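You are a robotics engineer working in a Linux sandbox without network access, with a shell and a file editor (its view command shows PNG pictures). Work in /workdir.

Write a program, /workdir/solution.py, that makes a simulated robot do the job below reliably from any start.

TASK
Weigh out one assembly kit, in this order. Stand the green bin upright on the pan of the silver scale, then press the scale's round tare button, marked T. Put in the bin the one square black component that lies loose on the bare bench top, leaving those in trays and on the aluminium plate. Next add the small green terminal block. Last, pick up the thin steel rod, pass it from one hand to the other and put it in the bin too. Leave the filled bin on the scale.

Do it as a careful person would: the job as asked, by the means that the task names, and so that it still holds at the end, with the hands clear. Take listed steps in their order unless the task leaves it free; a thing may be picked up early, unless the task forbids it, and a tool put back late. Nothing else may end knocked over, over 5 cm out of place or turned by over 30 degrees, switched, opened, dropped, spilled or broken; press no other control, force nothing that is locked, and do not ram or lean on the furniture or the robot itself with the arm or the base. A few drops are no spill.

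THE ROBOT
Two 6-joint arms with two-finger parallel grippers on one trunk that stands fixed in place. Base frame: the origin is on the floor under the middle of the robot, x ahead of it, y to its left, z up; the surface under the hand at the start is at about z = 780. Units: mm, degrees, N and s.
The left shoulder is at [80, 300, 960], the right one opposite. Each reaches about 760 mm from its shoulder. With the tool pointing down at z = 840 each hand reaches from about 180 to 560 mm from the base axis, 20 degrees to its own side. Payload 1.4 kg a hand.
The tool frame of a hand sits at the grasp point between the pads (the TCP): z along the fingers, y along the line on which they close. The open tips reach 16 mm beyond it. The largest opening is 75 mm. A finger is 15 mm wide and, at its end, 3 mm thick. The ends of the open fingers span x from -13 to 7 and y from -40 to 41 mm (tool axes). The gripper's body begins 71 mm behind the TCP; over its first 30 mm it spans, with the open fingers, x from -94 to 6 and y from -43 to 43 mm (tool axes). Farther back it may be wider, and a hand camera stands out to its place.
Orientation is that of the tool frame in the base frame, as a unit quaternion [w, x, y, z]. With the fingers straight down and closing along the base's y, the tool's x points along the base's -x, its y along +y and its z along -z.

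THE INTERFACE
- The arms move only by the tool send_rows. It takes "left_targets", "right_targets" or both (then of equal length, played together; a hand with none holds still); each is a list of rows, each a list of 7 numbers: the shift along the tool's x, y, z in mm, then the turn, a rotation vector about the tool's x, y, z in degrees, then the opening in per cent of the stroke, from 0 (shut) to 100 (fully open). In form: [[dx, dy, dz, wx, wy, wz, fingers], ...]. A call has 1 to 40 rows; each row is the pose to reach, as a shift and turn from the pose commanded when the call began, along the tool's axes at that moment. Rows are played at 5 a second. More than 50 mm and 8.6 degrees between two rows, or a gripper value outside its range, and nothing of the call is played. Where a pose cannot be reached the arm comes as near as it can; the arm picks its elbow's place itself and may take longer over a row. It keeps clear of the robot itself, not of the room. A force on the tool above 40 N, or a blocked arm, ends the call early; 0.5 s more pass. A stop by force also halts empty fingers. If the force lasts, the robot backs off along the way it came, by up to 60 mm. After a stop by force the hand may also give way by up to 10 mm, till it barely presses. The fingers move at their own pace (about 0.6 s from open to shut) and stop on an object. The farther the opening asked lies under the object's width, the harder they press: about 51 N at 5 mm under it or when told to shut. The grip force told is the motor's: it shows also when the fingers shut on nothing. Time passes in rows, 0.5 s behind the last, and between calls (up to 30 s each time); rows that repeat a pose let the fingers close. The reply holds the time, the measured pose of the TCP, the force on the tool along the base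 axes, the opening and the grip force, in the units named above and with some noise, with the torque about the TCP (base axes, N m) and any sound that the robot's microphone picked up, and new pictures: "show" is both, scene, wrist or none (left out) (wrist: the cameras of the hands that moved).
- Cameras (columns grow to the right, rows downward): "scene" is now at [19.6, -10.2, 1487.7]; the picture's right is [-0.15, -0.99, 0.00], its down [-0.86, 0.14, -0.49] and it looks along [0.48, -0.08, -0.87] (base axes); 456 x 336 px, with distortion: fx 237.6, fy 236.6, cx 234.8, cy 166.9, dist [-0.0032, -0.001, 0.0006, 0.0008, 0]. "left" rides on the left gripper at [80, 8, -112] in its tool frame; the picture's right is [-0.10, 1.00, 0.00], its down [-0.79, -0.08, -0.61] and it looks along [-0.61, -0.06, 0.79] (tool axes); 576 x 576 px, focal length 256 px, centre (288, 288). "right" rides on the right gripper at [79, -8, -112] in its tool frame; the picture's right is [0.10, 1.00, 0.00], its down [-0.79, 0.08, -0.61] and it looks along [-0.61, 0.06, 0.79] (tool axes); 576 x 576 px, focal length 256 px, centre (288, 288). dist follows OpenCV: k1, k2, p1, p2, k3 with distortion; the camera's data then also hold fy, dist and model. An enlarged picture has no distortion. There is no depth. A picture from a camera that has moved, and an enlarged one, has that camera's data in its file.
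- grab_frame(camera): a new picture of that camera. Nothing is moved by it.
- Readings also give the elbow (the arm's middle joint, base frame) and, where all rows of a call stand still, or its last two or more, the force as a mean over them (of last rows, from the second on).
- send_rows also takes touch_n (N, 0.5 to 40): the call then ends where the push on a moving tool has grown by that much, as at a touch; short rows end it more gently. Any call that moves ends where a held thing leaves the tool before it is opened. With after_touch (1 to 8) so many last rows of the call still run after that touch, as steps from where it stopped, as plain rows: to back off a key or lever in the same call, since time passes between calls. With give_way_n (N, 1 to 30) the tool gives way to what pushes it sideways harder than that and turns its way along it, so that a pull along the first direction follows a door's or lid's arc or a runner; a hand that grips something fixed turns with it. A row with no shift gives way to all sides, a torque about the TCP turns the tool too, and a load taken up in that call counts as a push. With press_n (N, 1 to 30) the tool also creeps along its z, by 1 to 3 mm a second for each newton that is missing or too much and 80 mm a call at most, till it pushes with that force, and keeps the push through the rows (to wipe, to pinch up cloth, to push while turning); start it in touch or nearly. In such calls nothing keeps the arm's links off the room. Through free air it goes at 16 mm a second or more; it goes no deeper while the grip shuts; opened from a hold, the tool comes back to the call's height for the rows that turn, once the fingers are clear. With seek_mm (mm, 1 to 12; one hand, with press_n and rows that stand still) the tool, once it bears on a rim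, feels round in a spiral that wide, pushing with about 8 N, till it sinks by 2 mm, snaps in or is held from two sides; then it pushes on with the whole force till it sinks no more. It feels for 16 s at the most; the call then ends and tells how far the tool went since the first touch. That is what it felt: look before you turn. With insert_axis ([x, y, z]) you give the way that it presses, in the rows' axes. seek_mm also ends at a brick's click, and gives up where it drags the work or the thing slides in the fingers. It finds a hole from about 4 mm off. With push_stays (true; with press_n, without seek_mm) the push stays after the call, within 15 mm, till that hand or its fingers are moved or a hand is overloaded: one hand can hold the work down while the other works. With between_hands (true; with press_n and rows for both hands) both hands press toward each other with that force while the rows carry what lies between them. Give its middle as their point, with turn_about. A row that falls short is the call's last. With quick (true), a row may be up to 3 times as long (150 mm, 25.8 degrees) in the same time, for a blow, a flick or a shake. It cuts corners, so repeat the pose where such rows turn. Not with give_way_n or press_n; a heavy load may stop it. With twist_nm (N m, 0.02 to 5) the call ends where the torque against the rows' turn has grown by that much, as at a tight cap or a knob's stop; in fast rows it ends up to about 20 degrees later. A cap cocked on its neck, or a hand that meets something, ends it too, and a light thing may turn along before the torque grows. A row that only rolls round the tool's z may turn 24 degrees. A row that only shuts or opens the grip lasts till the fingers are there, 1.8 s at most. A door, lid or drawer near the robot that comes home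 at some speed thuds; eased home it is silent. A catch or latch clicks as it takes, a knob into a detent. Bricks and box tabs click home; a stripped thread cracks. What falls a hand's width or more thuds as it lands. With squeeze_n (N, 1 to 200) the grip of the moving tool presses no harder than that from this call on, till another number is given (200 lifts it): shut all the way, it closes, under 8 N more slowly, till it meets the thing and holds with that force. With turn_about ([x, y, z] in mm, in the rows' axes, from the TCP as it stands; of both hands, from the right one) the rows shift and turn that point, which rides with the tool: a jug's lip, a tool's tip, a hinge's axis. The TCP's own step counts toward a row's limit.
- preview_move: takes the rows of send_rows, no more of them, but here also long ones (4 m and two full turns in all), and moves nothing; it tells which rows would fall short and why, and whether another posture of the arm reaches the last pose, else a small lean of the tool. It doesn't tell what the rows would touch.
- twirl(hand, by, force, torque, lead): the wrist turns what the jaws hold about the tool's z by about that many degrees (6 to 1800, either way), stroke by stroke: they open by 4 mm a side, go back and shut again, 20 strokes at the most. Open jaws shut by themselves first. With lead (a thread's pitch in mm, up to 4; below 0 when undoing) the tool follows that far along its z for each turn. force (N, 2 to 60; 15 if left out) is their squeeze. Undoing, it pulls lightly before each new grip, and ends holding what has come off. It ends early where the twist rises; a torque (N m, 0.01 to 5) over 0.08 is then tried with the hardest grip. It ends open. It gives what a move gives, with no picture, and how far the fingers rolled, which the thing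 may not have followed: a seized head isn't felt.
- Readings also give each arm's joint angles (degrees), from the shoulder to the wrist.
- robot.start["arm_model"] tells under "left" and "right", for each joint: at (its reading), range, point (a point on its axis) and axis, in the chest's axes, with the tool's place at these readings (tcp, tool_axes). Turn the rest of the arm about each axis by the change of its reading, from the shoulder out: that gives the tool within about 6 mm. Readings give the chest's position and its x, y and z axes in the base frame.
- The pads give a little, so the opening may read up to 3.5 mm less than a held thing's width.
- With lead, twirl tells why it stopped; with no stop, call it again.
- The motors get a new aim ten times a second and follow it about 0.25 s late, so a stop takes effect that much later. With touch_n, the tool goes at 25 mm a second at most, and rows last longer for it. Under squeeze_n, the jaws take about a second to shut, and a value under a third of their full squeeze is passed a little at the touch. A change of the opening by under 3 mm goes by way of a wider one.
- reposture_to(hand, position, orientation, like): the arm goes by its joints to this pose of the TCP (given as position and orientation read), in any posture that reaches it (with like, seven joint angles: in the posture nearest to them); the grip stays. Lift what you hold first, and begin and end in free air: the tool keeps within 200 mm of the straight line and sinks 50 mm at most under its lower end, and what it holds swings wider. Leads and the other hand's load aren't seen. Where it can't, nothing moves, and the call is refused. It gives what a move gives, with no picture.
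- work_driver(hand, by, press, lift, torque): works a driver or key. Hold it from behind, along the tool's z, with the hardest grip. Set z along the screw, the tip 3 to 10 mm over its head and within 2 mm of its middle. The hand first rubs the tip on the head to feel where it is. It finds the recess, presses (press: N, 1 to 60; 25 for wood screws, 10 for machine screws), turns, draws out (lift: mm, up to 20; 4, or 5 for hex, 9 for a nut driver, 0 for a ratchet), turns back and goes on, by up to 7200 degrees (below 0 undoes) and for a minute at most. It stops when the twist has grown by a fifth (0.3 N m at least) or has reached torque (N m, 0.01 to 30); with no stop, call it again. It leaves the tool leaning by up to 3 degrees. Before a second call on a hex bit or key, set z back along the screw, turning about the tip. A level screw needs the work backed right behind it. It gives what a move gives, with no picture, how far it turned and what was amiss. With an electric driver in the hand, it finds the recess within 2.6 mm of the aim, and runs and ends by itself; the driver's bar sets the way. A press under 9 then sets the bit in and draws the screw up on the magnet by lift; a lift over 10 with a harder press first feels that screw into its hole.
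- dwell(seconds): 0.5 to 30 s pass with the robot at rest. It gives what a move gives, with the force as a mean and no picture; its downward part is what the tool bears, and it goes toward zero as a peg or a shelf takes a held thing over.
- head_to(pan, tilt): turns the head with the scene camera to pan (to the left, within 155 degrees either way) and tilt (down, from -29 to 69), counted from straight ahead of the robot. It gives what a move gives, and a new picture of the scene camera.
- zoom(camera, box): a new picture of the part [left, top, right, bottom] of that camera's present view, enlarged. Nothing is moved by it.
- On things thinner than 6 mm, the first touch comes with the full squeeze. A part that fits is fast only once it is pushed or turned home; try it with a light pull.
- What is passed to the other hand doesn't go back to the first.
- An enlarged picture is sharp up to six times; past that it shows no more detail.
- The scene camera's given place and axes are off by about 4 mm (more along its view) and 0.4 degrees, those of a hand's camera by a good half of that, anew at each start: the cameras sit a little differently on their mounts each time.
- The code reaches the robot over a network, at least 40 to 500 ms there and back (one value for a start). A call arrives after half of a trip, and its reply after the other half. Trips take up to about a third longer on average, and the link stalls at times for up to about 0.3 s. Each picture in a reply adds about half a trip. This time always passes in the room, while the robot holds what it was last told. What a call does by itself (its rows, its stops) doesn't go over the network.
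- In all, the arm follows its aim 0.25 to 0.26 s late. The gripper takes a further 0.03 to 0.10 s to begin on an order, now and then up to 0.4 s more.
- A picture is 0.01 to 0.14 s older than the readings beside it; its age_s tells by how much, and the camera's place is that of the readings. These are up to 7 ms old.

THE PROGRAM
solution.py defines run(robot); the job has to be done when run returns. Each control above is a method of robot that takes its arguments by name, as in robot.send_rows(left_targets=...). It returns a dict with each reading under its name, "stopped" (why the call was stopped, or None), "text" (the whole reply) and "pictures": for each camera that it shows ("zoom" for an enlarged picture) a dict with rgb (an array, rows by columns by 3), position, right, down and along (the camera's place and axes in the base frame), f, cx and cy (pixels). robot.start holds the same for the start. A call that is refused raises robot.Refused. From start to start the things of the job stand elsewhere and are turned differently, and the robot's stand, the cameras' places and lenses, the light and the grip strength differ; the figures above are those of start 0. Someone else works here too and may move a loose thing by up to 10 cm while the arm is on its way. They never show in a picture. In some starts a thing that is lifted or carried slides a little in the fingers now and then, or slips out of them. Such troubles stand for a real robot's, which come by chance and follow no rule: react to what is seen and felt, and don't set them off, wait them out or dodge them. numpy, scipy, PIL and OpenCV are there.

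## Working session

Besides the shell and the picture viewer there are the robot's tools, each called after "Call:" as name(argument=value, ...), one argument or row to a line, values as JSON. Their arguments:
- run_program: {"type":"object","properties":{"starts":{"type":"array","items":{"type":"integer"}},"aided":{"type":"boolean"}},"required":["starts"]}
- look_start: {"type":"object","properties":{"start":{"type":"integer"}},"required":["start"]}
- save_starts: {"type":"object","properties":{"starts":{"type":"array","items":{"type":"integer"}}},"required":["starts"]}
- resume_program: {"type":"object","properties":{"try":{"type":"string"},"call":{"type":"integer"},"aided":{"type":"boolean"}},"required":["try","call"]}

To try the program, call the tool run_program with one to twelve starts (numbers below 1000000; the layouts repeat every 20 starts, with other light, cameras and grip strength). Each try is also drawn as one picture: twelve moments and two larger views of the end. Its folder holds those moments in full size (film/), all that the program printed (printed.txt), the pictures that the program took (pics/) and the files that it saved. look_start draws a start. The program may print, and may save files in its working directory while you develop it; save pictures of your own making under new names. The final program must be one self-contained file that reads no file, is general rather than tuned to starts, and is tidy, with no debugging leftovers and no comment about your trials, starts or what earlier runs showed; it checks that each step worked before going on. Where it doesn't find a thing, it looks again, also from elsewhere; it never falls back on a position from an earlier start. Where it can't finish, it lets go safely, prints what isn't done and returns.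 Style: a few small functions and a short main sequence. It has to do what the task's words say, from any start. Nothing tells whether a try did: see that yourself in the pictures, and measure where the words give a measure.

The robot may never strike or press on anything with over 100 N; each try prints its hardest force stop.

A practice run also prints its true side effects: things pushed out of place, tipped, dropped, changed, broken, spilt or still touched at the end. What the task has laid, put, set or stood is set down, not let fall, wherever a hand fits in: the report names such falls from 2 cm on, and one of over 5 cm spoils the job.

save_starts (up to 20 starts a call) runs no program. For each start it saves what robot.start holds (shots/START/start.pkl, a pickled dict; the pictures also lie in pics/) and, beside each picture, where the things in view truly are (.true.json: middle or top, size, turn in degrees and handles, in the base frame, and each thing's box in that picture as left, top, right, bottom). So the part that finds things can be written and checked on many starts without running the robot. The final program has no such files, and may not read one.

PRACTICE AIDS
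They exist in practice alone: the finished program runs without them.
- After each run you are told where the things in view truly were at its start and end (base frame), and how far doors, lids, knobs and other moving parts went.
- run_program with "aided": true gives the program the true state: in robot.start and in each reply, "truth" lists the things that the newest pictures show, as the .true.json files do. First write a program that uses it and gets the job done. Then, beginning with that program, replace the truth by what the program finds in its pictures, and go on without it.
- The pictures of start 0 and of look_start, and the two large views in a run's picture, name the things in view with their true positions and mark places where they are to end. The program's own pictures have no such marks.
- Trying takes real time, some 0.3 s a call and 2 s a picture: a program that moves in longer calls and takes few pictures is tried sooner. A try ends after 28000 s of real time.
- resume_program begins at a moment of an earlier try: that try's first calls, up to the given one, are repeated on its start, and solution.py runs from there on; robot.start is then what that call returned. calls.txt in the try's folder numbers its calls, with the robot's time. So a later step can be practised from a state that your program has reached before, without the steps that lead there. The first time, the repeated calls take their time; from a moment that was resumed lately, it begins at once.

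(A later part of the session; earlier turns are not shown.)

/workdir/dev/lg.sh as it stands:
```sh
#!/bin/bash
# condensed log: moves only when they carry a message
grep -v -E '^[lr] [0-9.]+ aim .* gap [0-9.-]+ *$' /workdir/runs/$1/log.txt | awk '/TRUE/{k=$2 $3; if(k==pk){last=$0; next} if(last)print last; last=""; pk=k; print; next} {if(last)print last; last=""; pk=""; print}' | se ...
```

Call:
run_program(
  starts=[7,3,5,2,4,8,9,11,12,13],
  aided=true,
)

```text
start 7: the program ran to its end; ended at 320 s after 306 calls; force stops 0; side effects: none; picture: runs/008_start7/film.png
truly, at the start (base frame, mm): good bin middle [500.0, 150.0, 810.0], turned -90.0 degrees; parts scale pan top [538.0, -50.0, 798.0], turned -90.0 degrees; parts scale tare button middle [434.0, -105.0, 799.0], slid to -0.0 (shut 0.0, open 2.0); finished component middle [360.0, 110.0, 783.0], turned -90.0 degrees; terminal block middle [570.0, -210.0, 787.0], turned -90.0 degrees; steel rod middle [410.0, -220.0, 783.0], turned -90.0 degrees; parts scale middle [520.0, -50.0, 789.0], turned -90.0 degrees; batch card middle [585.0, -335.0, 780.0], turned -87.0 degrees
truly, at the end (base frame, mm): good bin middle [546.0, -49.0, 828.0], turned -95.0 degrees; parts scale pan top [538.0, -50.0, 798.0], turned -90.0 degrees; parts scale tare button middle [434.0, -105.0, 799.0], slid to -0.0 (shut 0.0, open 2.0); finished component middle [533.0, -73.0, 805.0], turned -94.0 degrees; terminal block middle [504.0, -48.0, 809.0], turned -93.0 degrees; steel rod middle [549.0, -47.0, 805.0], turned -125.0 degrees; batch card middle [585.0, -335.0, 780.0], turned -87.0 degrees
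truly, parts that move: parts scale tare button slides from 0 (shut) to 2 (open) mm: -0 at the start, -0 to 2 on the way, -0 at the end; bench power switch turns from 0 (shut) to 90 (open) degrees: 90 at the start, 90 to 90 on the way, 90 at the end; nip button slides from 0 (shut) to 4 (open) mm: -0 at the start, -0 to -0 on the way, -0 at the end; first near bristle tuft turns from 0 (shut) to 50 (open) degrees: 0 at the start, 0 to 0 on the way, 0 at the end; first near bristle tips slides from 0 (shut) to 28 (open) mm: -0 at the start, -0 to -0 on the way, -0 at the end; first left bristle tuft turns from 0 (shut) to 50 (open) degrees: 0 at the start, 0 to 0 on the way, 0 at the end; first left bristle tips slides from 0 (shut) to 28 (open) mm: -0 at the start, -0 to -0 on the way, -0 at the end; second near bristle tuft turns from 0 (shut) to 50 (open) degrees: -0 at the start, -0 to -0 on the way, -0 at the end
Trying again: the left hand does not see its target where it was.
Trying again: something is in the way of the left hand.
Trying again: the right hand does not see its target where it was.
Trying again: the right hand does not see its target where it was.
Trying again: the right hand does not see its target where it was.
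Trying again: the right hand does not see its target where it was.
The kit is weighed out.

start 3: the program ran to its end; ended at 260 s after 230 calls; force stops 0; side effects: none; picture: runs/008_start3/film.png
truly, at the start (base frame, mm): good bin middle [450.0, 250.0, 810.0], turned -90.0 degrees; parts scale pan top [488.0, 50.0, 798.0], turned -90.0 degrees; parts scale tare button middle [384.0, -5.0, 799.0], slid to -0.0 (shut 0.0, open 2.0); finished component middle [310.0, 210.0, 783.0], turned -90.0 degrees; terminal block middle [520.0, -110.0, 787.0], turned -90.0 degrees; steel rod middle [360.0, -120.0, 783.0], turned -90.0 degrees; batch card middle [535.0, -235.0, 780.0], turned -87.0 degrees; finished component middle [658.0, -375.0, 807.0], turned -89.0 degrees; upper front blister tray middle [637.0, -441.0, 805.0], turned -90.0 degrees; blister tray middle [637.0, -441.0, 788.0], turned -90.0 degrees; finished component middle [701.0, -375.0, 807.0], turned -90.0 degrees; finished component middle [701.0, -408.0, 807.0], turned -89.0 degrees; finished component middle [744.0, -374.0, 807.0], turned -90.0 degrees; parts scale middle [470.0, 50.0, 789.0], turned -90.0 degrees; finished component middle [744.0, -407.0, 807.0], turned -89.0 degrees; second near bristle tuft middle [764.0, -238.0, 895.0], turned to -0.0 degrees (shut 0.0, open 50.0)
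truly, at the end (base frame, mm): good bin middle [491.0, 57.0, 828.0], turned -92.0 degrees; parts scale pan top [488.0, 50.0, 798.0], turned -90.0 degrees; parts scale tare button middle [384.0, -5.0, 799.0], slid to -0.0 (shut 0.0, open 2.0); finished component middle [455.0, 55.0, 805.0], turned -90.0 degrees; terminal block middle [533.0, 70.0, 809.0], turned -30.0 degrees; steel rod middle [490.0, 57.0, 805.0], turned -122.0 degrees; hex key middle [525.0, -640.0, 782.0], turned -75.0 degrees; batch card middle [535.0, -235.0, 780.0], turned -87.0 degrees; finished component middle [615.0, -441.0, 790.0], turned -89.0 degrees; upper front blister tray middle [637.0, -441.0, 805.0], turned -90.0 degrees; blister tray middle [637.0, -441.0, 788.0], turned -90.0 degrees; finished component middle [658.0, -441.0, 807.0], turned -88.0 degrees; finished component middle [658.0, -375.0, 807.0], turned -89.0 degrees; reject bin middle [660.0, 440.0, 810.0], turned -90.0 degrees
truly, parts that move: parts scale tare button slides from 0 (shut) to 2 (open) mm: -0 at the start, -0 to 2 on the way, -0 at the end; second near bristle tuft turns from 0 (shut) to 50 (open) degrees: -0 at the start, -0 to -0 on the way, -0 at the end; second near bristle tips slides from 0 (shut) to 28 (open) mm: -0 at the start, -0 to -0 on the way, -0 at the end; first near bristle tuft turns from 0 (shut) to 50 (open) degrees: 0 at the start, 0 to 0 on the way, 0 at the end; first left bristle tuft turns from 0 (shut) to 50 (open) degrees: 0 at the start, 0 to 0 on the way, 0 at the end; first near bristle tips slides from 0 (shut) to 28 (open) mm: -0 at the start, -0 to -0 on the way, -0 at the end; first left bristle tips slides from 0 (shut) to 28 (open) mm: -0 at the start, -0 to -0 on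 the way, -0 at the end
The kit is weighed out.

start 5: the program ran to its end; ended at 267 s after 259 calls; force stops 0; side effects: none; picture: runs/008_start5/film.png
truly, at the start (base frame, mm): good bin middle [350.0, 100.0, 810.0], turned -90.0 degrees; parts scale pan top [388.0, -100.0, 798.0], turned -90.0 degrees; parts scale tare button middle [284.0, -155.0, 799.0], slid to -0.0 (shut 0.0, open 2.0); finished component middle [210.0, 60.0, 783.0], turned -90.0 degrees; terminal block middle [420.0, -260.0, 787.0], turned -90.0 degrees; steel rod middle [260.0, -270.0, 783.0], turned -90.0 degrees; parts scale middle [370.0, -100.0, 789.0], turned -90.0 degrees; batch card middle [435.0, -385.0, 780.0], turned -87.0 degrees; reject bin middle [560.0, 290.0, 810.0], turned -90.0 degrees; first near bristle tips middle [664.0, -356.0, 927.0], slid to -0.0 (shut 0.0, open 28.0); first left bristle tips middle [683.0, -331.0, 928.0], slid to -0.0 (shut 0.0, open 28.0); first near bristle tuft middle [664.0, -356.0, 895.0], turned to 0.0 degrees (shut 0.0, open 50.0); first left bristle tuft middle [683.0, -331.0, 896.0], turned to 0.0 degrees (shut 0.0, open 50.0); raw component middle [668.0, -217.0, 787.0], turned -83.0 degrees; second left bristle tips middle [717.0, -335.0, 928.0], slid to -0.0 (shut 0.0, open 28.0); raw component middle [668.0, -165.0, 787.0], turned -89.0 degrees
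truly, at the end (base frame, mm): good bin middle [394.0, -96.0, 828.0], turned -90.0 degrees; parts scale pan top [388.0, -100.0, 798.0], turned -90.0 degrees; parts scale tare button middle [284.0, -155.0, 799.0], slid to -0.0 (shut 0.0, open 2.0); finished component middle [366.0, -96.0, 805.0], turned -82.0 degrees; terminal block middle [421.0, -100.0, 809.0], turned -89.0 degrees; steel rod middle [398.0, -98.0, 816.0], turned -95.0 degrees; batch card middle [435.0, -385.0, 780.0], turned -87.0 degrees; finished component middle [558.0, -525.0, 807.0], turned -89.0 degrees; finished component middle [515.0, -591.0, 790.0], turned -89.0 degrees; upper front blister tray middle [536.0, -591.0, 805.0], turned -90.0 degrees; blister tray middle [536.0, -591.0, 788.0], turned -90.0 degrees; reject bin middle [560.0, 290.0, 810.0], turned -90.0 degrees; finished component middle [558.0, -591.0, 807.0], turned -88.0 degrees; finished component middle [601.0, -525.0, 807.0], turned -90.0 degrees; parts scale middle [370.0, -100.0, 789.0], turned -90.0 degrees; finished component middle [601.0, -558.0, 807.0], turned -89.0 degrees
truly, parts that move: parts scale tare button slides from 0 (shut) to 2 (open) mm: -0 at the start, -0 to 2 on the way, -0 at the end; first near bristle tips slides from 0 (shut) to 28 (open) mm: -0 at the start, -0 to -0 on the way, -0 at the end; first left bristle tips slides from 0 (shut) to 28 (open) mm: -0 at the start, -0 to -0 on the way, -0 at the end; first near bristle tuft turns from 0 (shut) to 50 (open) degrees: 0 at the start, 0 to 0 on the way, 0 at the end; first left bristle tuft turns from 0 (shut) to 50 (open) degrees: 0 at the start, 0 to 0 on the way, 0 at the end; second left bristle tips slides from 0 (shut) to 28 (open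) mm: -0 at the start, -0 to -0 on the way, -0 at the end; second near bristle tips slides from 0 (shut) to 28 (open) mm: -0 at the start, -0 to -0 on the way, -0 at the end; second near bristle tuft turns from 0 (shut) to 50 (open) degrees: -0 at the start, -0 to -0 on the way, -0 at the end
Trying again: the right hand does not see its target where it was.
Trying again: the right hand does not see its target where it was.
Trying again: the right hand does not see its target where it was.
Trying again: the right hand does not see its target where it was.
The kit is weighed out.

start 2: the program ran to its end; ended at 292 s after 280 calls; force stops 7, the hardest at 40 N; side effects: none; picture: runs/008_start2/film.png
truly, at the start (base frame, mm): good bin middle [500.0, 250.0, 810.0], turned -90.0 degrees; parts scale pan top [538.0, 50.0, 798.0], turned -90.0 degrees; parts scale tare button middle [434.0, -5.0, 799.0], slid to -0.0 (shut 0.0, open 2.0); finished component middle [360.0, 210.0, 783.0], turned -90.0 degrees; terminal block middle [570.0, -110.0, 787.0], turned -90.0 degrees; steel rod middle [410.0, -120.0, 783.0], turned -90.0 degrees; batch card middle [585.0, -235.0, 780.0], turned -87.0 degrees; finished component middle [708.0, -375.0, 807.0], turned -89.0 degrees; upper front blister tray middle [687.0, -441.0, 805.0], turned -90.0 degrees; blister tray middle [687.0, -441.0, 788.0], turned -90.0 degrees; finished component middle [751.0, -375.0, 807.0], turned -90.0 degrees; finished component middle [751.0, -408.0, 807.0], turned -89.0 degrees; finished component middle [751.0, -408.0, 790.0], turned -92.0 degrees; parts scale middle [520.0, 50.0, 789.0], turned -90.0 degrees; hex key middle [575.0, -640.0, 782.0], turned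 -75.0 degrees; finished component middle [794.0, -374.0, 807.0], turned -90.0 degrees
truly, at the end (base frame, mm): good bin middle [541.0, 59.0, 828.0], turned -91.0 degrees; parts scale pan top [538.0, 50.0, 798.0], turned -90.0 degrees; parts scale tare button middle [434.0, -5.0, 799.0], slid to -0.0 (shut 0.0, open 2.0); finished component middle [506.0, 57.0, 805.0], turned -93.0 degrees; terminal block middle [574.0, -108.0, 787.0], turned -90.0 degrees; steel rod middle [410.0, -120.0, 783.0], turned -90.0 degrees; batch card middle [585.0, -235.0, 780.0], turned -87.0 degrees; hex key middle [575.0, -640.0, 782.0], turned -75.0 degrees; finished component middle [665.0, -441.0, 790.0], turned -89.0 degrees; upper front blister tray middle [687.0, -441.0, 805.0], turned -90.0 degrees
truly, parts that move: parts scale tare button slides from 0 (shut) to 2 (open) mm: -0 at the start, -0 to 2 on the way, -0 at the end; first near bristle tuft turns from 0 (shut) to 50 (open) degrees: 0 at the start, 0 to 0 on the way, 0 at the end; first near bristle tips slides from 0 (shut) to 28 (open) mm: -0 at the start, -0 to -0 on the way, -0 at the end; first left bristle tuft turns from 0 (shut) to 50 (open) degrees: 0 at the start, 0 to 0 on the way, 0 at the end; first left bristle tips slides from 0 (shut) to 28 (open) mm: -0 at the start, -0 to -0 on the way, -0 at the end; second near bristle tuft turns from 0 (shut) to 50 (open) degrees: -0 at the start, -0 to -0 on the way, -0 at the end; second near bristle tips slides from 0 (shut) to 28 (open) mm: -0 at the start, -0 to -0 on the way, -0 at the end
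Trying again: the right hand does not come to rest over its target.
Trying again: the terminal block is not between the fingers.
Trying again: the terminal block is not between the fingers.
Trying again: the right hand does not come to rest over its target.
Trying again: the terminal block is not between the fingers.
Trying again: the terminal block is not between the fingers.
Stopped, as it failed at every attempt. Not done: add the terminal block; pass the rod over and add it; leave the filled bin on the scale.

start 4: the program ran to its end; ended at 387 s after 281 calls; force stops 0; side effects: none; picture: runs/008_start4/film.png
truly, at the start (base frame, mm): good bin middle [450.0, 250.0, 810.0], turned -90.0 degrees; parts scale pan top [488.0, 50.0, 798.0], turned -90.0 degrees; parts scale tare button middle [384.0, -5.0, 799.0], slid to -0.0 (shut 0.0, open 2.0); finished component middle [310.0, 210.0, 783.0], turned -90.0 degrees; terminal block middle [520.0, -110.0, 787.0], turned -90.0 degrees; steel rod middle [360.0, -120.0, 783.0], turned -90.0 degrees; batch card middle [535.0, -235.0, 780.0], turned -87.0 degrees; finished component middle [658.0, -375.0, 807.0], turned -89.0 degrees; upper front blister tray middle [637.0, -441.0, 805.0], turned -90.0 degrees; blister tray middle [637.0, -441.0, 788.0], turned -90.0 degrees; finished component middle [701.0, -375.0, 807.0], turned -90.0 degrees; finished component middle [701.0, -408.0, 807.0], turned -89.0 degrees; finished component middle [701.0, -408.0, 790.0], turned -92.0 degrees; parts scale middle [470.0, 50.0, 789.0], turned -90.0 degrees; finished component middle [744.0, -374.0, 807.0], turned -90.0 degrees; finished component middle [744.0, -407.0, 807.0], turned -89.0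 degrees
truly, at the end (base frame, mm): good bin middle [488.0, 46.0, 828.0], turned -91.0 degrees; parts scale pan top [488.0, 50.0, 798.0], turned -90.0 degrees; parts scale tare button middle [384.0, -5.0, 799.0], slid to -0.0 (shut 0.0, open 2.0); finished component middle [452.0, 47.0, 805.0], turned -91.0 degrees; terminal block middle [524.0, 55.0, 809.0], turned -39.0 degrees; steel rod middle [492.0, 51.0, 805.0], turned -121.0 degrees; batch card middle [535.0, -235.0, 780.0], turned -87.0 degrees; hex key middle [525.0, -640.0, 782.0], turned -75.0 degrees; finished component middle [615.0, -441.0, 790.0], turned -89.0 degrees; upper front blister tray middle [637.0, -441.0, 805.0], turned -90.0 degrees; blister tray middle [637.0, -441.0, 788.0], turned -90.0 degrees; finished component middle [658.0, -441.0, 807.0], turned -88.0 degrees; finished component middle [658.0, -375.0, 807.0], turned -89.0 degrees; reject bin middle [660.0, 440.0, 810.0], turned -90.0 degrees
truly, parts that move: parts scale tare button slides from 0 (shut) to 2 (open) mm: -0 at the start, -0 to 2 on the way, -0 at the end; second near bristle tuft turns from 0 (shut) to 50 (open) degrees: -0 at the start, -0 to -0 on the way, -0 at the end; second near bristle tips slides from 0 (shut) to 28 (open) mm: -0 at the start, -0 to -0 on the way, -0 at the end; first near bristle tuft turns from 0 (shut) to 50 (open) degrees: 0 at the start, 0 to 0 on the way, 0 at the end; first near bristle tips slides from 0 (shut) to 28 (open) mm: -0 at the start, -0 to -0 on the way, -0 at the end; first left bristle tuft turns from 0 (shut) to 50 (open) degrees: 0 at the start, 0 to 0 on the way, 0 at the end; first left bristle tips slides from 0 (shut) to 28 (open) mm: -0 at the start, -0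 to -0 on the way, -0 at the end
Trying again: the terminal block is not between the fingers.
Trying again: the steel rod slipped out of the fingers.
The kit is weighed out.

start 8: the program ran to its end; ended at 292 s after 284 calls; force stops 0; side effects: none; picture: runs/008_start8/film.png
truly, at the start (base frame, mm): good bin middle [500.0, 200.0, 810.0], turned -90.0 degrees; parts scale pan top [538.0, 0.0, 798.0], turned -90.0 degrees; parts scale tare button middle [434.0, -55.0, 799.0], slid to -0.0 (shut 0.0, open 2.0); finished component middle [360.0, 160.0, 783.0], turned -90.0 degrees; terminal block middle [570.0, -160.0, 787.0], turned -90.0 degrees; steel rod middle [410.0, -170.0, 783.0], turned -90.0 degrees; parts scale middle [520.0, 0.0, 789.0], turned -90.0 degrees; batch card middle [585.0, -285.0, 780.0], turned -87.0 degrees
truly, at the end (base frame, mm): good bin middle [548.0, -2.0, 828.0], turned -90.0 degrees; parts scale pan top [538.0, 0.0, 798.0], turned -90.0 degrees; parts scale tare button middle [434.0, -55.0, 799.0], slid to -0.0 (shut 0.0, open 2.0); finished component middle [518.0, -19.0, 805.0], turned -87.0 degrees; terminal block middle [589.0, 9.0, 809.0], turned -25.0 degrees; steel rod middle [550.0, 3.0, 805.0], turned 60.0 degrees; batch card middle [585.0, -285.0, 780.0], turned -87.0 degrees
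truly, parts that move: parts scale tare button slides from 0 (shut) to 2 (open) mm: -0 at the start, -0 to 2 on the way, -0 at the end; first near bristle tips slides from 0 (shut) to 28 (open) mm: -0 at the start, -0 to -0 on the way, -0 at the end; first near bristle tuft turns from 0 (shut) to 50 (open) degrees: 0 at the start, 0 to 0 on the way, 0 at the end; first left bristle tuft turns from 0 (shut) to 50 (open) degrees: 0 at the start, 0 to 0 on the way, 0 at the end; first left bristle tips slides from 0 (shut) to 28 (open) mm: -0 at the start, -0 to -0 on the way, -0 at the end; second near bristle tuft turns from 0 (shut) to 50 (open) degrees: -0 at the start, -0 to -0 on the way, -0 at the end; second near bristle tips slides from 0 (shut) to 28 (open) mm: -0 at the start, -0 to -0 on the way, -0 at the end
Trying again: the left hand does not see its target where it was.
Trying again: the right hand does not see its target where it was.
Trying again: the terminal block is not between the fingers.
The kit is weighed out.

start 9: the program ran to its end; ended at 291 s after 222 calls; force stops 0; side effects: none; picture: runs/008_start9/film.png
truly, at the start (base frame, mm): good bin middle [400.0, 200.0, 810.0], turned -90.0 degrees; parts scale pan top [438.0, 0.0, 798.0], turned -90.0 degrees; parts scale tare button middle [334.0, -55.0, 799.0], slid to -0.0 (shut 0.0, open 2.0); finished component middle [260.0, 160.0, 783.0], turned -90.0 degrees; terminal block middle [470.0, -160.0, 787.0], turned -90.0 degrees; steel rod middle [310.0, -170.0, 783.0], turned -90.0 degrees; batch card middle [485.0, -285.0, 780.0], turned -87.0 degrees; finished component middle [565.0, -491.0, 790.0], turned -89.0 degrees; upper front blister tray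 middle [587.0, -491.0, 805.0], turned -90.0 degrees; blister tray middle [587.0, -491.0, 788.0], turned -90.0 degrees; finished component middle [608.0, -491.0, 807.0], turned -88.0 degrees; second near bristle tuft middle [714.0, -288.0, 895.0], turned to -0.0 degrees (shut 0.0, open 50.0); parts scale middle [420.0, 0.0, 789.0], turned -90.0 degrees; second near bristle tips middle [714.0, -288.0, 927.0], slid to -0.0 (shut 0.0, open 28.0); first near bristle tuft middle [714.0, -256.0, 895.0], turned to 0.0 degrees (shut 0.0, open 50.0); first near bristle tips middle [714.0, -256.0, 927.0], slid to -0.0 (shut 0.0, open 28.0)
truly, at the end (base frame, mm): good bin middle [441.0, -1.0, 828.0], turned -89.0 degrees; parts scale pan top [438.0, 0.0, 798.0], turned -90.0 degrees; parts scale tare button middle [334.0, -55.0, 799.0], slid to -0.0 (shut 0.0, open 2.0); finished component middle [405.0, 1.0, 805.0], turned -90.0 degrees; terminal block middle [466.0, -9.0, 809.0], turned -90.0 degrees; steel rod middle [440.0, 0.0, 805.0], turned 124.0 degrees; batch card middle [485.0, -285.0, 780.0], turned -87.0 degrees; finished component middle [565.0, -491.0, 790.0], turned -89.0 degrees; upper front blister tray middle [587.0, -491.0, 805.0], turned -90.0 degrees; blister tray middle [587.0, -491.0, 788.0], turned -90.0 degrees; finished component middle [608.0, -425.0, 807.0], turned -89.0 degrees; finished component middle [608.0, -491.0, 807.0], turned -88.0 degrees; reject bin middle [610.0, 390.0, 810.0], turned -90.0 degrees; hex key middle [475.0, -690.0, 782.0], turned -75.0 degrees; finished component middle [651.0, -425.0, 807.0], turned -90.0 degrees; finished component middle [651.0, -458.0, 807.0], turned -89.0 degrees
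truly, parts that move: parts scale tare button slides from 0 (shut) to 2 (open) mm: -0 at the start, -0 to 2 on the way, -0 at the end; second near bristle tuft turns from 0 (shut) to 50 (open) degrees: -0 at the start, -0 to -0 on the way, -0 at the end; second near bristle tips slides from 0 (shut) to 28 (open) mm: -0 at the start, -0 to -0 on the way, -0 at the end; first near bristle tuft turns from 0 (shut) to 50 (open) degrees: 0 at the start, 0 to 0 on the way, 0 at the end; first near bristle tips slides from 0 (shut) to 28 (open) mm: -0 at the start, -0 to -0 on the way, -0 at the end; first left bristle tuft turns from 0 (shut) to 50 (open) degrees: 0 at the start, 0 to 0 on the way, 0 at the end; first left bristle tips slides from 0 (shut) to 28 (open) mm: -0 at the start, -0 to -0 on the way, -0 at the end
The kit is weighed out.

start 11: the program ran to its end; ended at 180 s after 110 calls; force stops 0; side effects: none; picture: runs/008_start11/film.png
truly, at the start (base frame, mm): good bin middle [450.0, 250.0, 810.0], turned -90.0 degrees; parts scale pan top [488.0, 50.0, 798.0], turned -90.0 degrees; parts scale tare button middle [384.0, -5.0, 799.0], slid to -0.0 (shut 0.0, open 2.0); finished component middle [310.0, 210.0, 783.0], turned -90.0 degrees; terminal block middle [520.0, -110.0, 787.0], turned -90.0 degrees; steel rod middle [360.0, -120.0, 783.0], turned -90.0 degrees; batch card middle [535.0, -235.0, 780.0], turned -87.0 degrees; finished component middle [658.0, -375.0, 807.0], turned -89.0 degrees; upper front blister tray middle [637.0, -441.0, 805.0], turned -90.0 degrees; blister tray middle [637.0, -441.0, 788.0], turned -90.0 degrees; finished component middle [701.0, -375.0, 807.0], turned -90.0 degrees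; finished component middle [701.0, -408.0, 807.0], turned -89.0 degrees; finished component middle [744.0, -374.0, 807.0], turned -90.0 degrees; parts scale middle [470.0, 50.0, 789.0], turned -90.0 degrees; second near bristle tuft middle [764.0, -238.0, 895.0], turned to -0.0 degrees (shut 0.0, open 50.0); finished component middle [744.0, -407.0, 807.0], turned -89.0 degrees
truly, at the end (base frame, mm): good bin middle [494.0, 58.0, 828.0], turned -90.0 degrees; parts scale pan top [488.0, 50.0, 798.0], turned -90.0 degrees; parts scale tare button middle [384.0, -5.0, 799.0], slid to -0.0 (shut 0.0, open 2.0); finished component middle [310.0, 210.0, 783.0], turned -90.0 degrees; terminal block middle [520.0, -110.0, 787.0], turned -90.0 degrees; steel rod middle [360.0, -120.0, 783.0], turned -90.0 degrees; hex key middle [525.0, -640.0, 782.0], turned -75.0 degrees; batch card middle [535.0, -235.0, 780.0], turned -87.0 degrees; finished component middle [615.0, -441.0, 790.0], turned -89.0 degrees; upper front blister tray middle [637.0, -441.0, 805.0], turned -90.0 degrees; blister tray middle [637.0, -441.0, 788.0], turned -90.0 degrees; reject bin middle [660.0, 440.0, 810.0], turned -90.0 degrees; finished component middle [658.0, -441.0, 807.0], turned -88.0 degrees; finished component middle [658.0, -375.0, 807.0], turned -89.0 degrees
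truly, parts that move: parts scale tare button slides from 0 (shut) to 2 (open) mm: -0 at the start, -0 to -0 on the way, -0 at the end; second near bristle tuft turns from 0 (shut) to 50 (open) degrees: -0 at the start, -0 to -0 on the way, -0 at the end; second near bristle tips slides from 0 (shut) to 28 (open) mm: -0 at the start, -0 to -0 on the way, -0 at the end
Trying again: the left hand does not see its target where it was.
Trying again: the right hand does not see its target where it was.
Trying again: the right hand does not see its target where it was.
Trying again: the right hand does not see its target where it was.
Trying again: the right hand does not see its target where it was.
Trying again: the right hand does not see its target where it was.
Trying again: the right hand does not see its target where it was.
Stopped, as it failed at every attempt. Not done: tare the scale; add the black component; add the terminal block; pass the rod over and add it; leave the filled bin on the scale.

start 12: the program ran to its end; ended at 182 s after 148 calls; force stops 0; side effects: none; picture: runs/008_start12/film.png
truly, at the start (base frame, mm): good bin middle [450.0, 250.0, 810.0], turned -90.0 degrees; parts scale pan top [488.0, 50.0, 798.0], turned -90.0 degrees; parts scale tare button middle [384.0, -5.0, 799.0], slid to -0.0 (shut 0.0, open 2.0); finished component middle [310.0, 210.0, 783.0], turned -90.0 degrees; terminal block middle [520.0, -110.0, 787.0], turned -90.0 degrees; steel rod middle [360.0, -120.0, 783.0], turned -90.0 degrees; batch card middle [535.0, -235.0, 780.0], turned -87.0 degrees; finished component middle [658.0, -375.0, 807.0], turned -89.0 degrees; upper front blister tray middle [637.0, -441.0, 805.0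], turned -90.0 degrees; blister tray middle [637.0, -441.0, 788.0], turned -90.0 degrees; finished component middle [701.0, -375.0, 807.0], turned -90.0 degrees; finished component middle [701.0, -408.0, 807.0], turned -89.0 degrees; finished component middle [744.0, -374.0, 807.0], turned -90.0 degrees; finished component middle [744.0, -407.0, 807.0], turned -89.0 degrees; second near bristle tuft middle [764.0, -238.0, 895.0], turned to -0.0 degrees (shut 0.0, open 50.0); parts scale middle [470.0, 50.0, 789.0], turned -90.0 degrees
truly, at the end (base frame, mm): good bin middle [492.0, 52.0, 828.0], turned -90.0 degrees; parts scale pan top [488.0, 50.0, 798.0], turned -90.0 degrees; parts scale tare button middle [384.0, -5.0, 799.0], slid to -0.0 (shut 0.0, open 2.0); finished component middle [310.0, 210.0, 783.0], turned -90.0 degrees; terminal block middle [520.0, -110.0, 787.0], turned -90.0 degrees; steel rod middle [360.0, -120.0, 783.0], turned -90.0 degrees; batch card middle [535.0, -235.0, 780.0], turned -87.0 degrees; hex key middle [525.0, -640.0, 782.0], turned -75.0 degrees; finished component middle [615.0, -441.0, 790.0], turned -89.0 degrees; upper front blister tray middle [637.0, -441.0, 805.0], turned -90.0 degrees; blister tray middle [637.0, -441.0, 788.0], turned -90.0 degrees; finished component middle [658.0, -441.0, 807.0], turned -88.0 degrees; finished component middle [658.0, -375.0, 807.0], turned -89.0 degrees; reject bin middle [660.0, 440.0, 810.0], turned -90.0 degrees
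truly, parts that move: parts scale tare button slides from 0 (shut) to 2 (open) mm: -0 at the start, -0 to -0 on the way, -0 at the end; second near bristle tuft turns from 0 (shut) to 50 (open) degrees: -0 at the start, -0 to -0 on the way, -0 at the end; second near bristle tips slides from 0 (shut) to 28 (open) mm: -0 at the start, -0 to -0 on the way, -0 at the end; first near bristle tuft turns from 0 (shut) to 50 (open) degrees: 0 at the start, 0 to 0 on the way, 0 at the end; first near bristle tips slides from 0 (shut) to 28 (open) mm: -0 at the start, -0 to -0 on the way, -0 at the end; first left bristle tuft turns from 0 (shut) to 50 (open) degrees: 0 at the start, 0 to 0 on the way, 0 at the end
Trying again: the right hand does not see its target where it was.
Trying again: the right hand does not see its target where it was.
Trying again: the right hand does not see its target where it was.
Trying again: the right hand does not see its target where it was.
Trying again: the right hand does not see its target where it was.
Trying again: the right hand does not see its target where it was.
Stopped, as it failed at every attempt. Not done: tare the scale; add the black component; add the terminal block; pass the rod over and add it; leave the filled bin on the scale.

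start 13: the program ran to its end; ended at 237 s after 247 calls; force stops 0; side effects: none; picture: runs/008_start13/film.png
truly, at the start (base frame, mm): good bin middle [450.0, 200.0, 810.0], turned -90.0 degrees; parts scale pan top [488.0, 0.0, 798.0], turned -90.0 degrees; parts scale tare button middle [384.0, -55.0, 799.0], slid to -0.0 (shut 0.0, open 2.0); finished component middle [310.0, 160.0, 783.0], turned -90.0 degrees; terminal block middle [520.0, -160.0, 787.0], turned -90.0 degrees; steel rod middle [360.0, -170.0, 783.0], turned -90.0 degrees; parts scale middle [470.0, 0.0, 789.0], turned -90.0 degrees; batch card middle [535.0, -285.0, 780.0], turned -87.0 degrees
truly, at the end (base frame, mm): good bin middle [491.0, -1.0, 828.0], turned -91.0 degrees; parts scale pan top [488.0, 0.0, 798.0], turned -90.0 degrees; parts scale tare button middle [384.0, -55.0, 799.0], slid to -0.0 (shut 0.0, open 2.0); finished component middle [451.0, -4.0, 805.0], turned -91.0 degrees; terminal block middle [528.0, -1.0, 809.0], turned -89.0 degrees; steel rod middle [491.0, 0.0, 805.0], turned -123.0 degrees; batch card middle [535.0, -285.0, 780.0], turned -87.0 degrees; finished component middle [615.0, -491.0, 790.0], turned -89.0 degrees; upper front blister tray middle [636.0, -491.0, 805.0], turned -90.0 degrees; hex key middle [525.0, -690.0, 782.0], turned -75.0 degrees; blister tray middle [636.0, -491.0, 788.0], turned -90.0 degrees; finished component middle [658.0, -425.0, 807.0], turned -89.0 degrees; finished component middle [658.0, -491.0, 807.0], turned -88.0 degrees; reject bin middle [660.0, 390.0, 810.0], turned -90.0 degrees
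truly, parts that move: parts scale tare button slides from 0 (shut) to 2 (open) mm: -0 at the start, -0 to 2 on the way, -0 at the end; first near bristle tuft turns from 0 (shut) to 50 (open) degrees: 0 at the start, 0 to 0 on the way, 0 at the end; first near bristle tips slides from 0 (shut) to 28 (open) mm: -0 at the start, -0 to -0 on the way, -0 at the end; first left bristle tuft turns from 0 (shut) to 50 (open) degrees: 0 at the start, 0 to 0 on the way, 0 at the end; first left bristle tips slides from 0 (shut) to 28 (open) mm: -0 at the start, -0 to -0 on the way, -0 at the end; second near bristle tips slides from 0 (shut) to 28 (open) mm: -0 at the start, -0 to -0 on the way, -0 at the end; second near bristle tuft turns from 0 (shut) to 50 (open) degrees: -0 at the start, -0 to -0 on the way, -0 at the end
The kit is weighed out.
```

```bash
cd /workdir; for s in 7 5 2 4 8 11 12; do echo "== $s"; dev/lg.sh 008_start$s 130 | grep -v '^STEP' | grep -v -E '^ #[0-9]+$' | grep -B2 MISSED | grep -v '^--' | sed 's/MISSED the .* does not see.*/MISSED nosee/' | head -$([ $s = 2 ] && echo 6 || ([ $s = 7 ] && echo 13 || echo 9)); done; grep -h 'LOC button' runs/008*/log.txt | awk '{printf "%s ", $5}'
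```

```text
== 7
 #5 LOC rim [541.7 129.4 813.4] -3.3 [-0.9 1.8] d [30.2 -19.1 3.4] [64 131 137 140 172]
 #6 LOC rim [550. 127. 815.] -3.2 [-0.8 -0.8] d [8.7 -3.4 1.6] [56 58 66 92 105]
MISSED nosee
 #12 LOC rim [593.7 125.3 815.5] -2.7 [-1.2 -1.5] d [1.1 -0.6 1.3] [32 37 38 38 43]
 LOWERED 2 [1.6 -1.7 52. ]
MISSED something is in the way of the left hand
 #24 LOC button -11.0 13.67 0.61
 #25 LOC button -1.0 1.0 0.52
MISSED nosee
 #27 LOC button -11.0 14.33 0.6
 #28 LOC button -1.0 0.0 0.53
MISSED nosee
 #30 LOC button -11.33 14.33 0.58
== 5
 #12 LOC button 13.67 4.67 0.71
 #13 LOC button 0.0 -1.67 0.55
MISSED nosee
 #15 LOC button 14.0 4.0 0.7
 #16 LOC button -0.67 -1.0 0.54
MISSED nosee
 #18 LOC button 13.67 4.33 0.69
 #19 LOC button -0.67 -1.33 0.53
MISSED nosee
== 2
 TRUE terminal block [553.0 59.0 864.0] -26.0 15
r 124.5 aim [572.3 89. 886.5] err [-3.5 -1.8 -2.3] [-0.8 0.4 0. ] F [-2.6 -1.2 -1.3] gap 31.0 [stops so far: 1 the hardest at 40 N
MISSED the right hand does not come to rest over its target
r 161.2 aim [579.3 -104.1 779.8] err [3.2 2. 10.6] [0.2 -0.8 -0. ] F [6.6 2.5 0.9] gap 59.9 [stops so far: 2 the hardest at 40 N] 
 #40 LOC terminal block right [586.6 -101. 787.1] -87.0 d [2.8 0.6 0. ] m0.90 c50
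MISSED the terminal block is not between the fingers
== 4
 LOWERED 2 [4.1 1.4 16.7]
 #31 LOC terminal block right [518. -103.4 787.1] 90.0 d [-1.3 0.7 0. ] m0.91 c20
MISSED the terminal block is not between the fingers
 TRUE steel rod [375.0 -107.0 783.0] 78.0 114
r 274.4 aim [402. -157.7 818.1] err [-0.1 0.6 1.9] [-0.4 -0.5 0.2] F [0.6 0.1 0.2] gap 0.0 [stopped in row 9 right hand: the held 
MISSED the steel rod slipped out of the fingers
== 8
 #21 LOC black component scene [363.1 154.3 783. ] -0.1 d [1.1 -1.3 -0. ] m0.90 c7
 #22 LOC black component left [566.5 -139.4 783. ] -42.9 d [203.4 -293.7 0. ] m0.86 c29
MISSED nosee
 TRUE terminal block [495.0 -227.0 787.0] -129.0 0
 #35 LOC terminal block right [496.3 -218.9 787. ] -132.2 d [-76.6 -55.3 0. ] m0.97 c15
MISSED nosee
 LOWERED 2 [5.5 0.8 18.3]
 #41 LOC terminal block right [497.7 -226.6 787. ] 48.1 d [0.1 -1. 0. ] m0.92 c14
MISSED the terminal block is not between the fingers
== 11
 TRUE good bin [414.0 206.0 810.0] -89.0 0
 #6 LOC rim [417.9 272.3 823.2] -3.3 [5.4 -5.9] d [-32.4 18.5 13.2] [151 162 172 178 185]
MISSED nosee
 #16 LOC green bin scene [493.7 63.6 828. ] -0.5 d [-13.7 -2. -0. ] m0.98 c7
 #18 LOC button 1.0 -29.0 0.52
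MISSED nosee
 #20 LOC button 1.33 -29.0 0.53
MISSED nosee
 #22 LOC button 1.67 -29.0 0.44
== 12
 #19 LOC button -2.33 21.33 0.6
 #20 LOC button -3.0 1.0 0.45
MISSED nosee
 #22 LOC button -3.67 23.0 0.6
 #23 LOC button -1.0 -0.67 0.5
MISSED nosee
 #25 LOC button -3.67 23.0 0.59
 #26 LOC button -1.0 -0.67 0.51
MISSED nosee
0.52 0.53 0.44 0.51 0.44 0.43 0.6 0.45 0.6 0.5 0.59 0.51 0.61 0.46 0.66 0.47 0.58 0.53 0.79 0.75 0.79 0.8 0.7 0.56 0.76 0.72 0.65 0.76 0.71 0.55 0.7 0.54 0.69 0.53 0.72 0.54 0.69 0.57 0.61 0.52 0.6 0.53 0.58 0.54 0.59 0.53 0.61 0.56 0.59 0.62 0.57 0.6 0.74 0.8 
```

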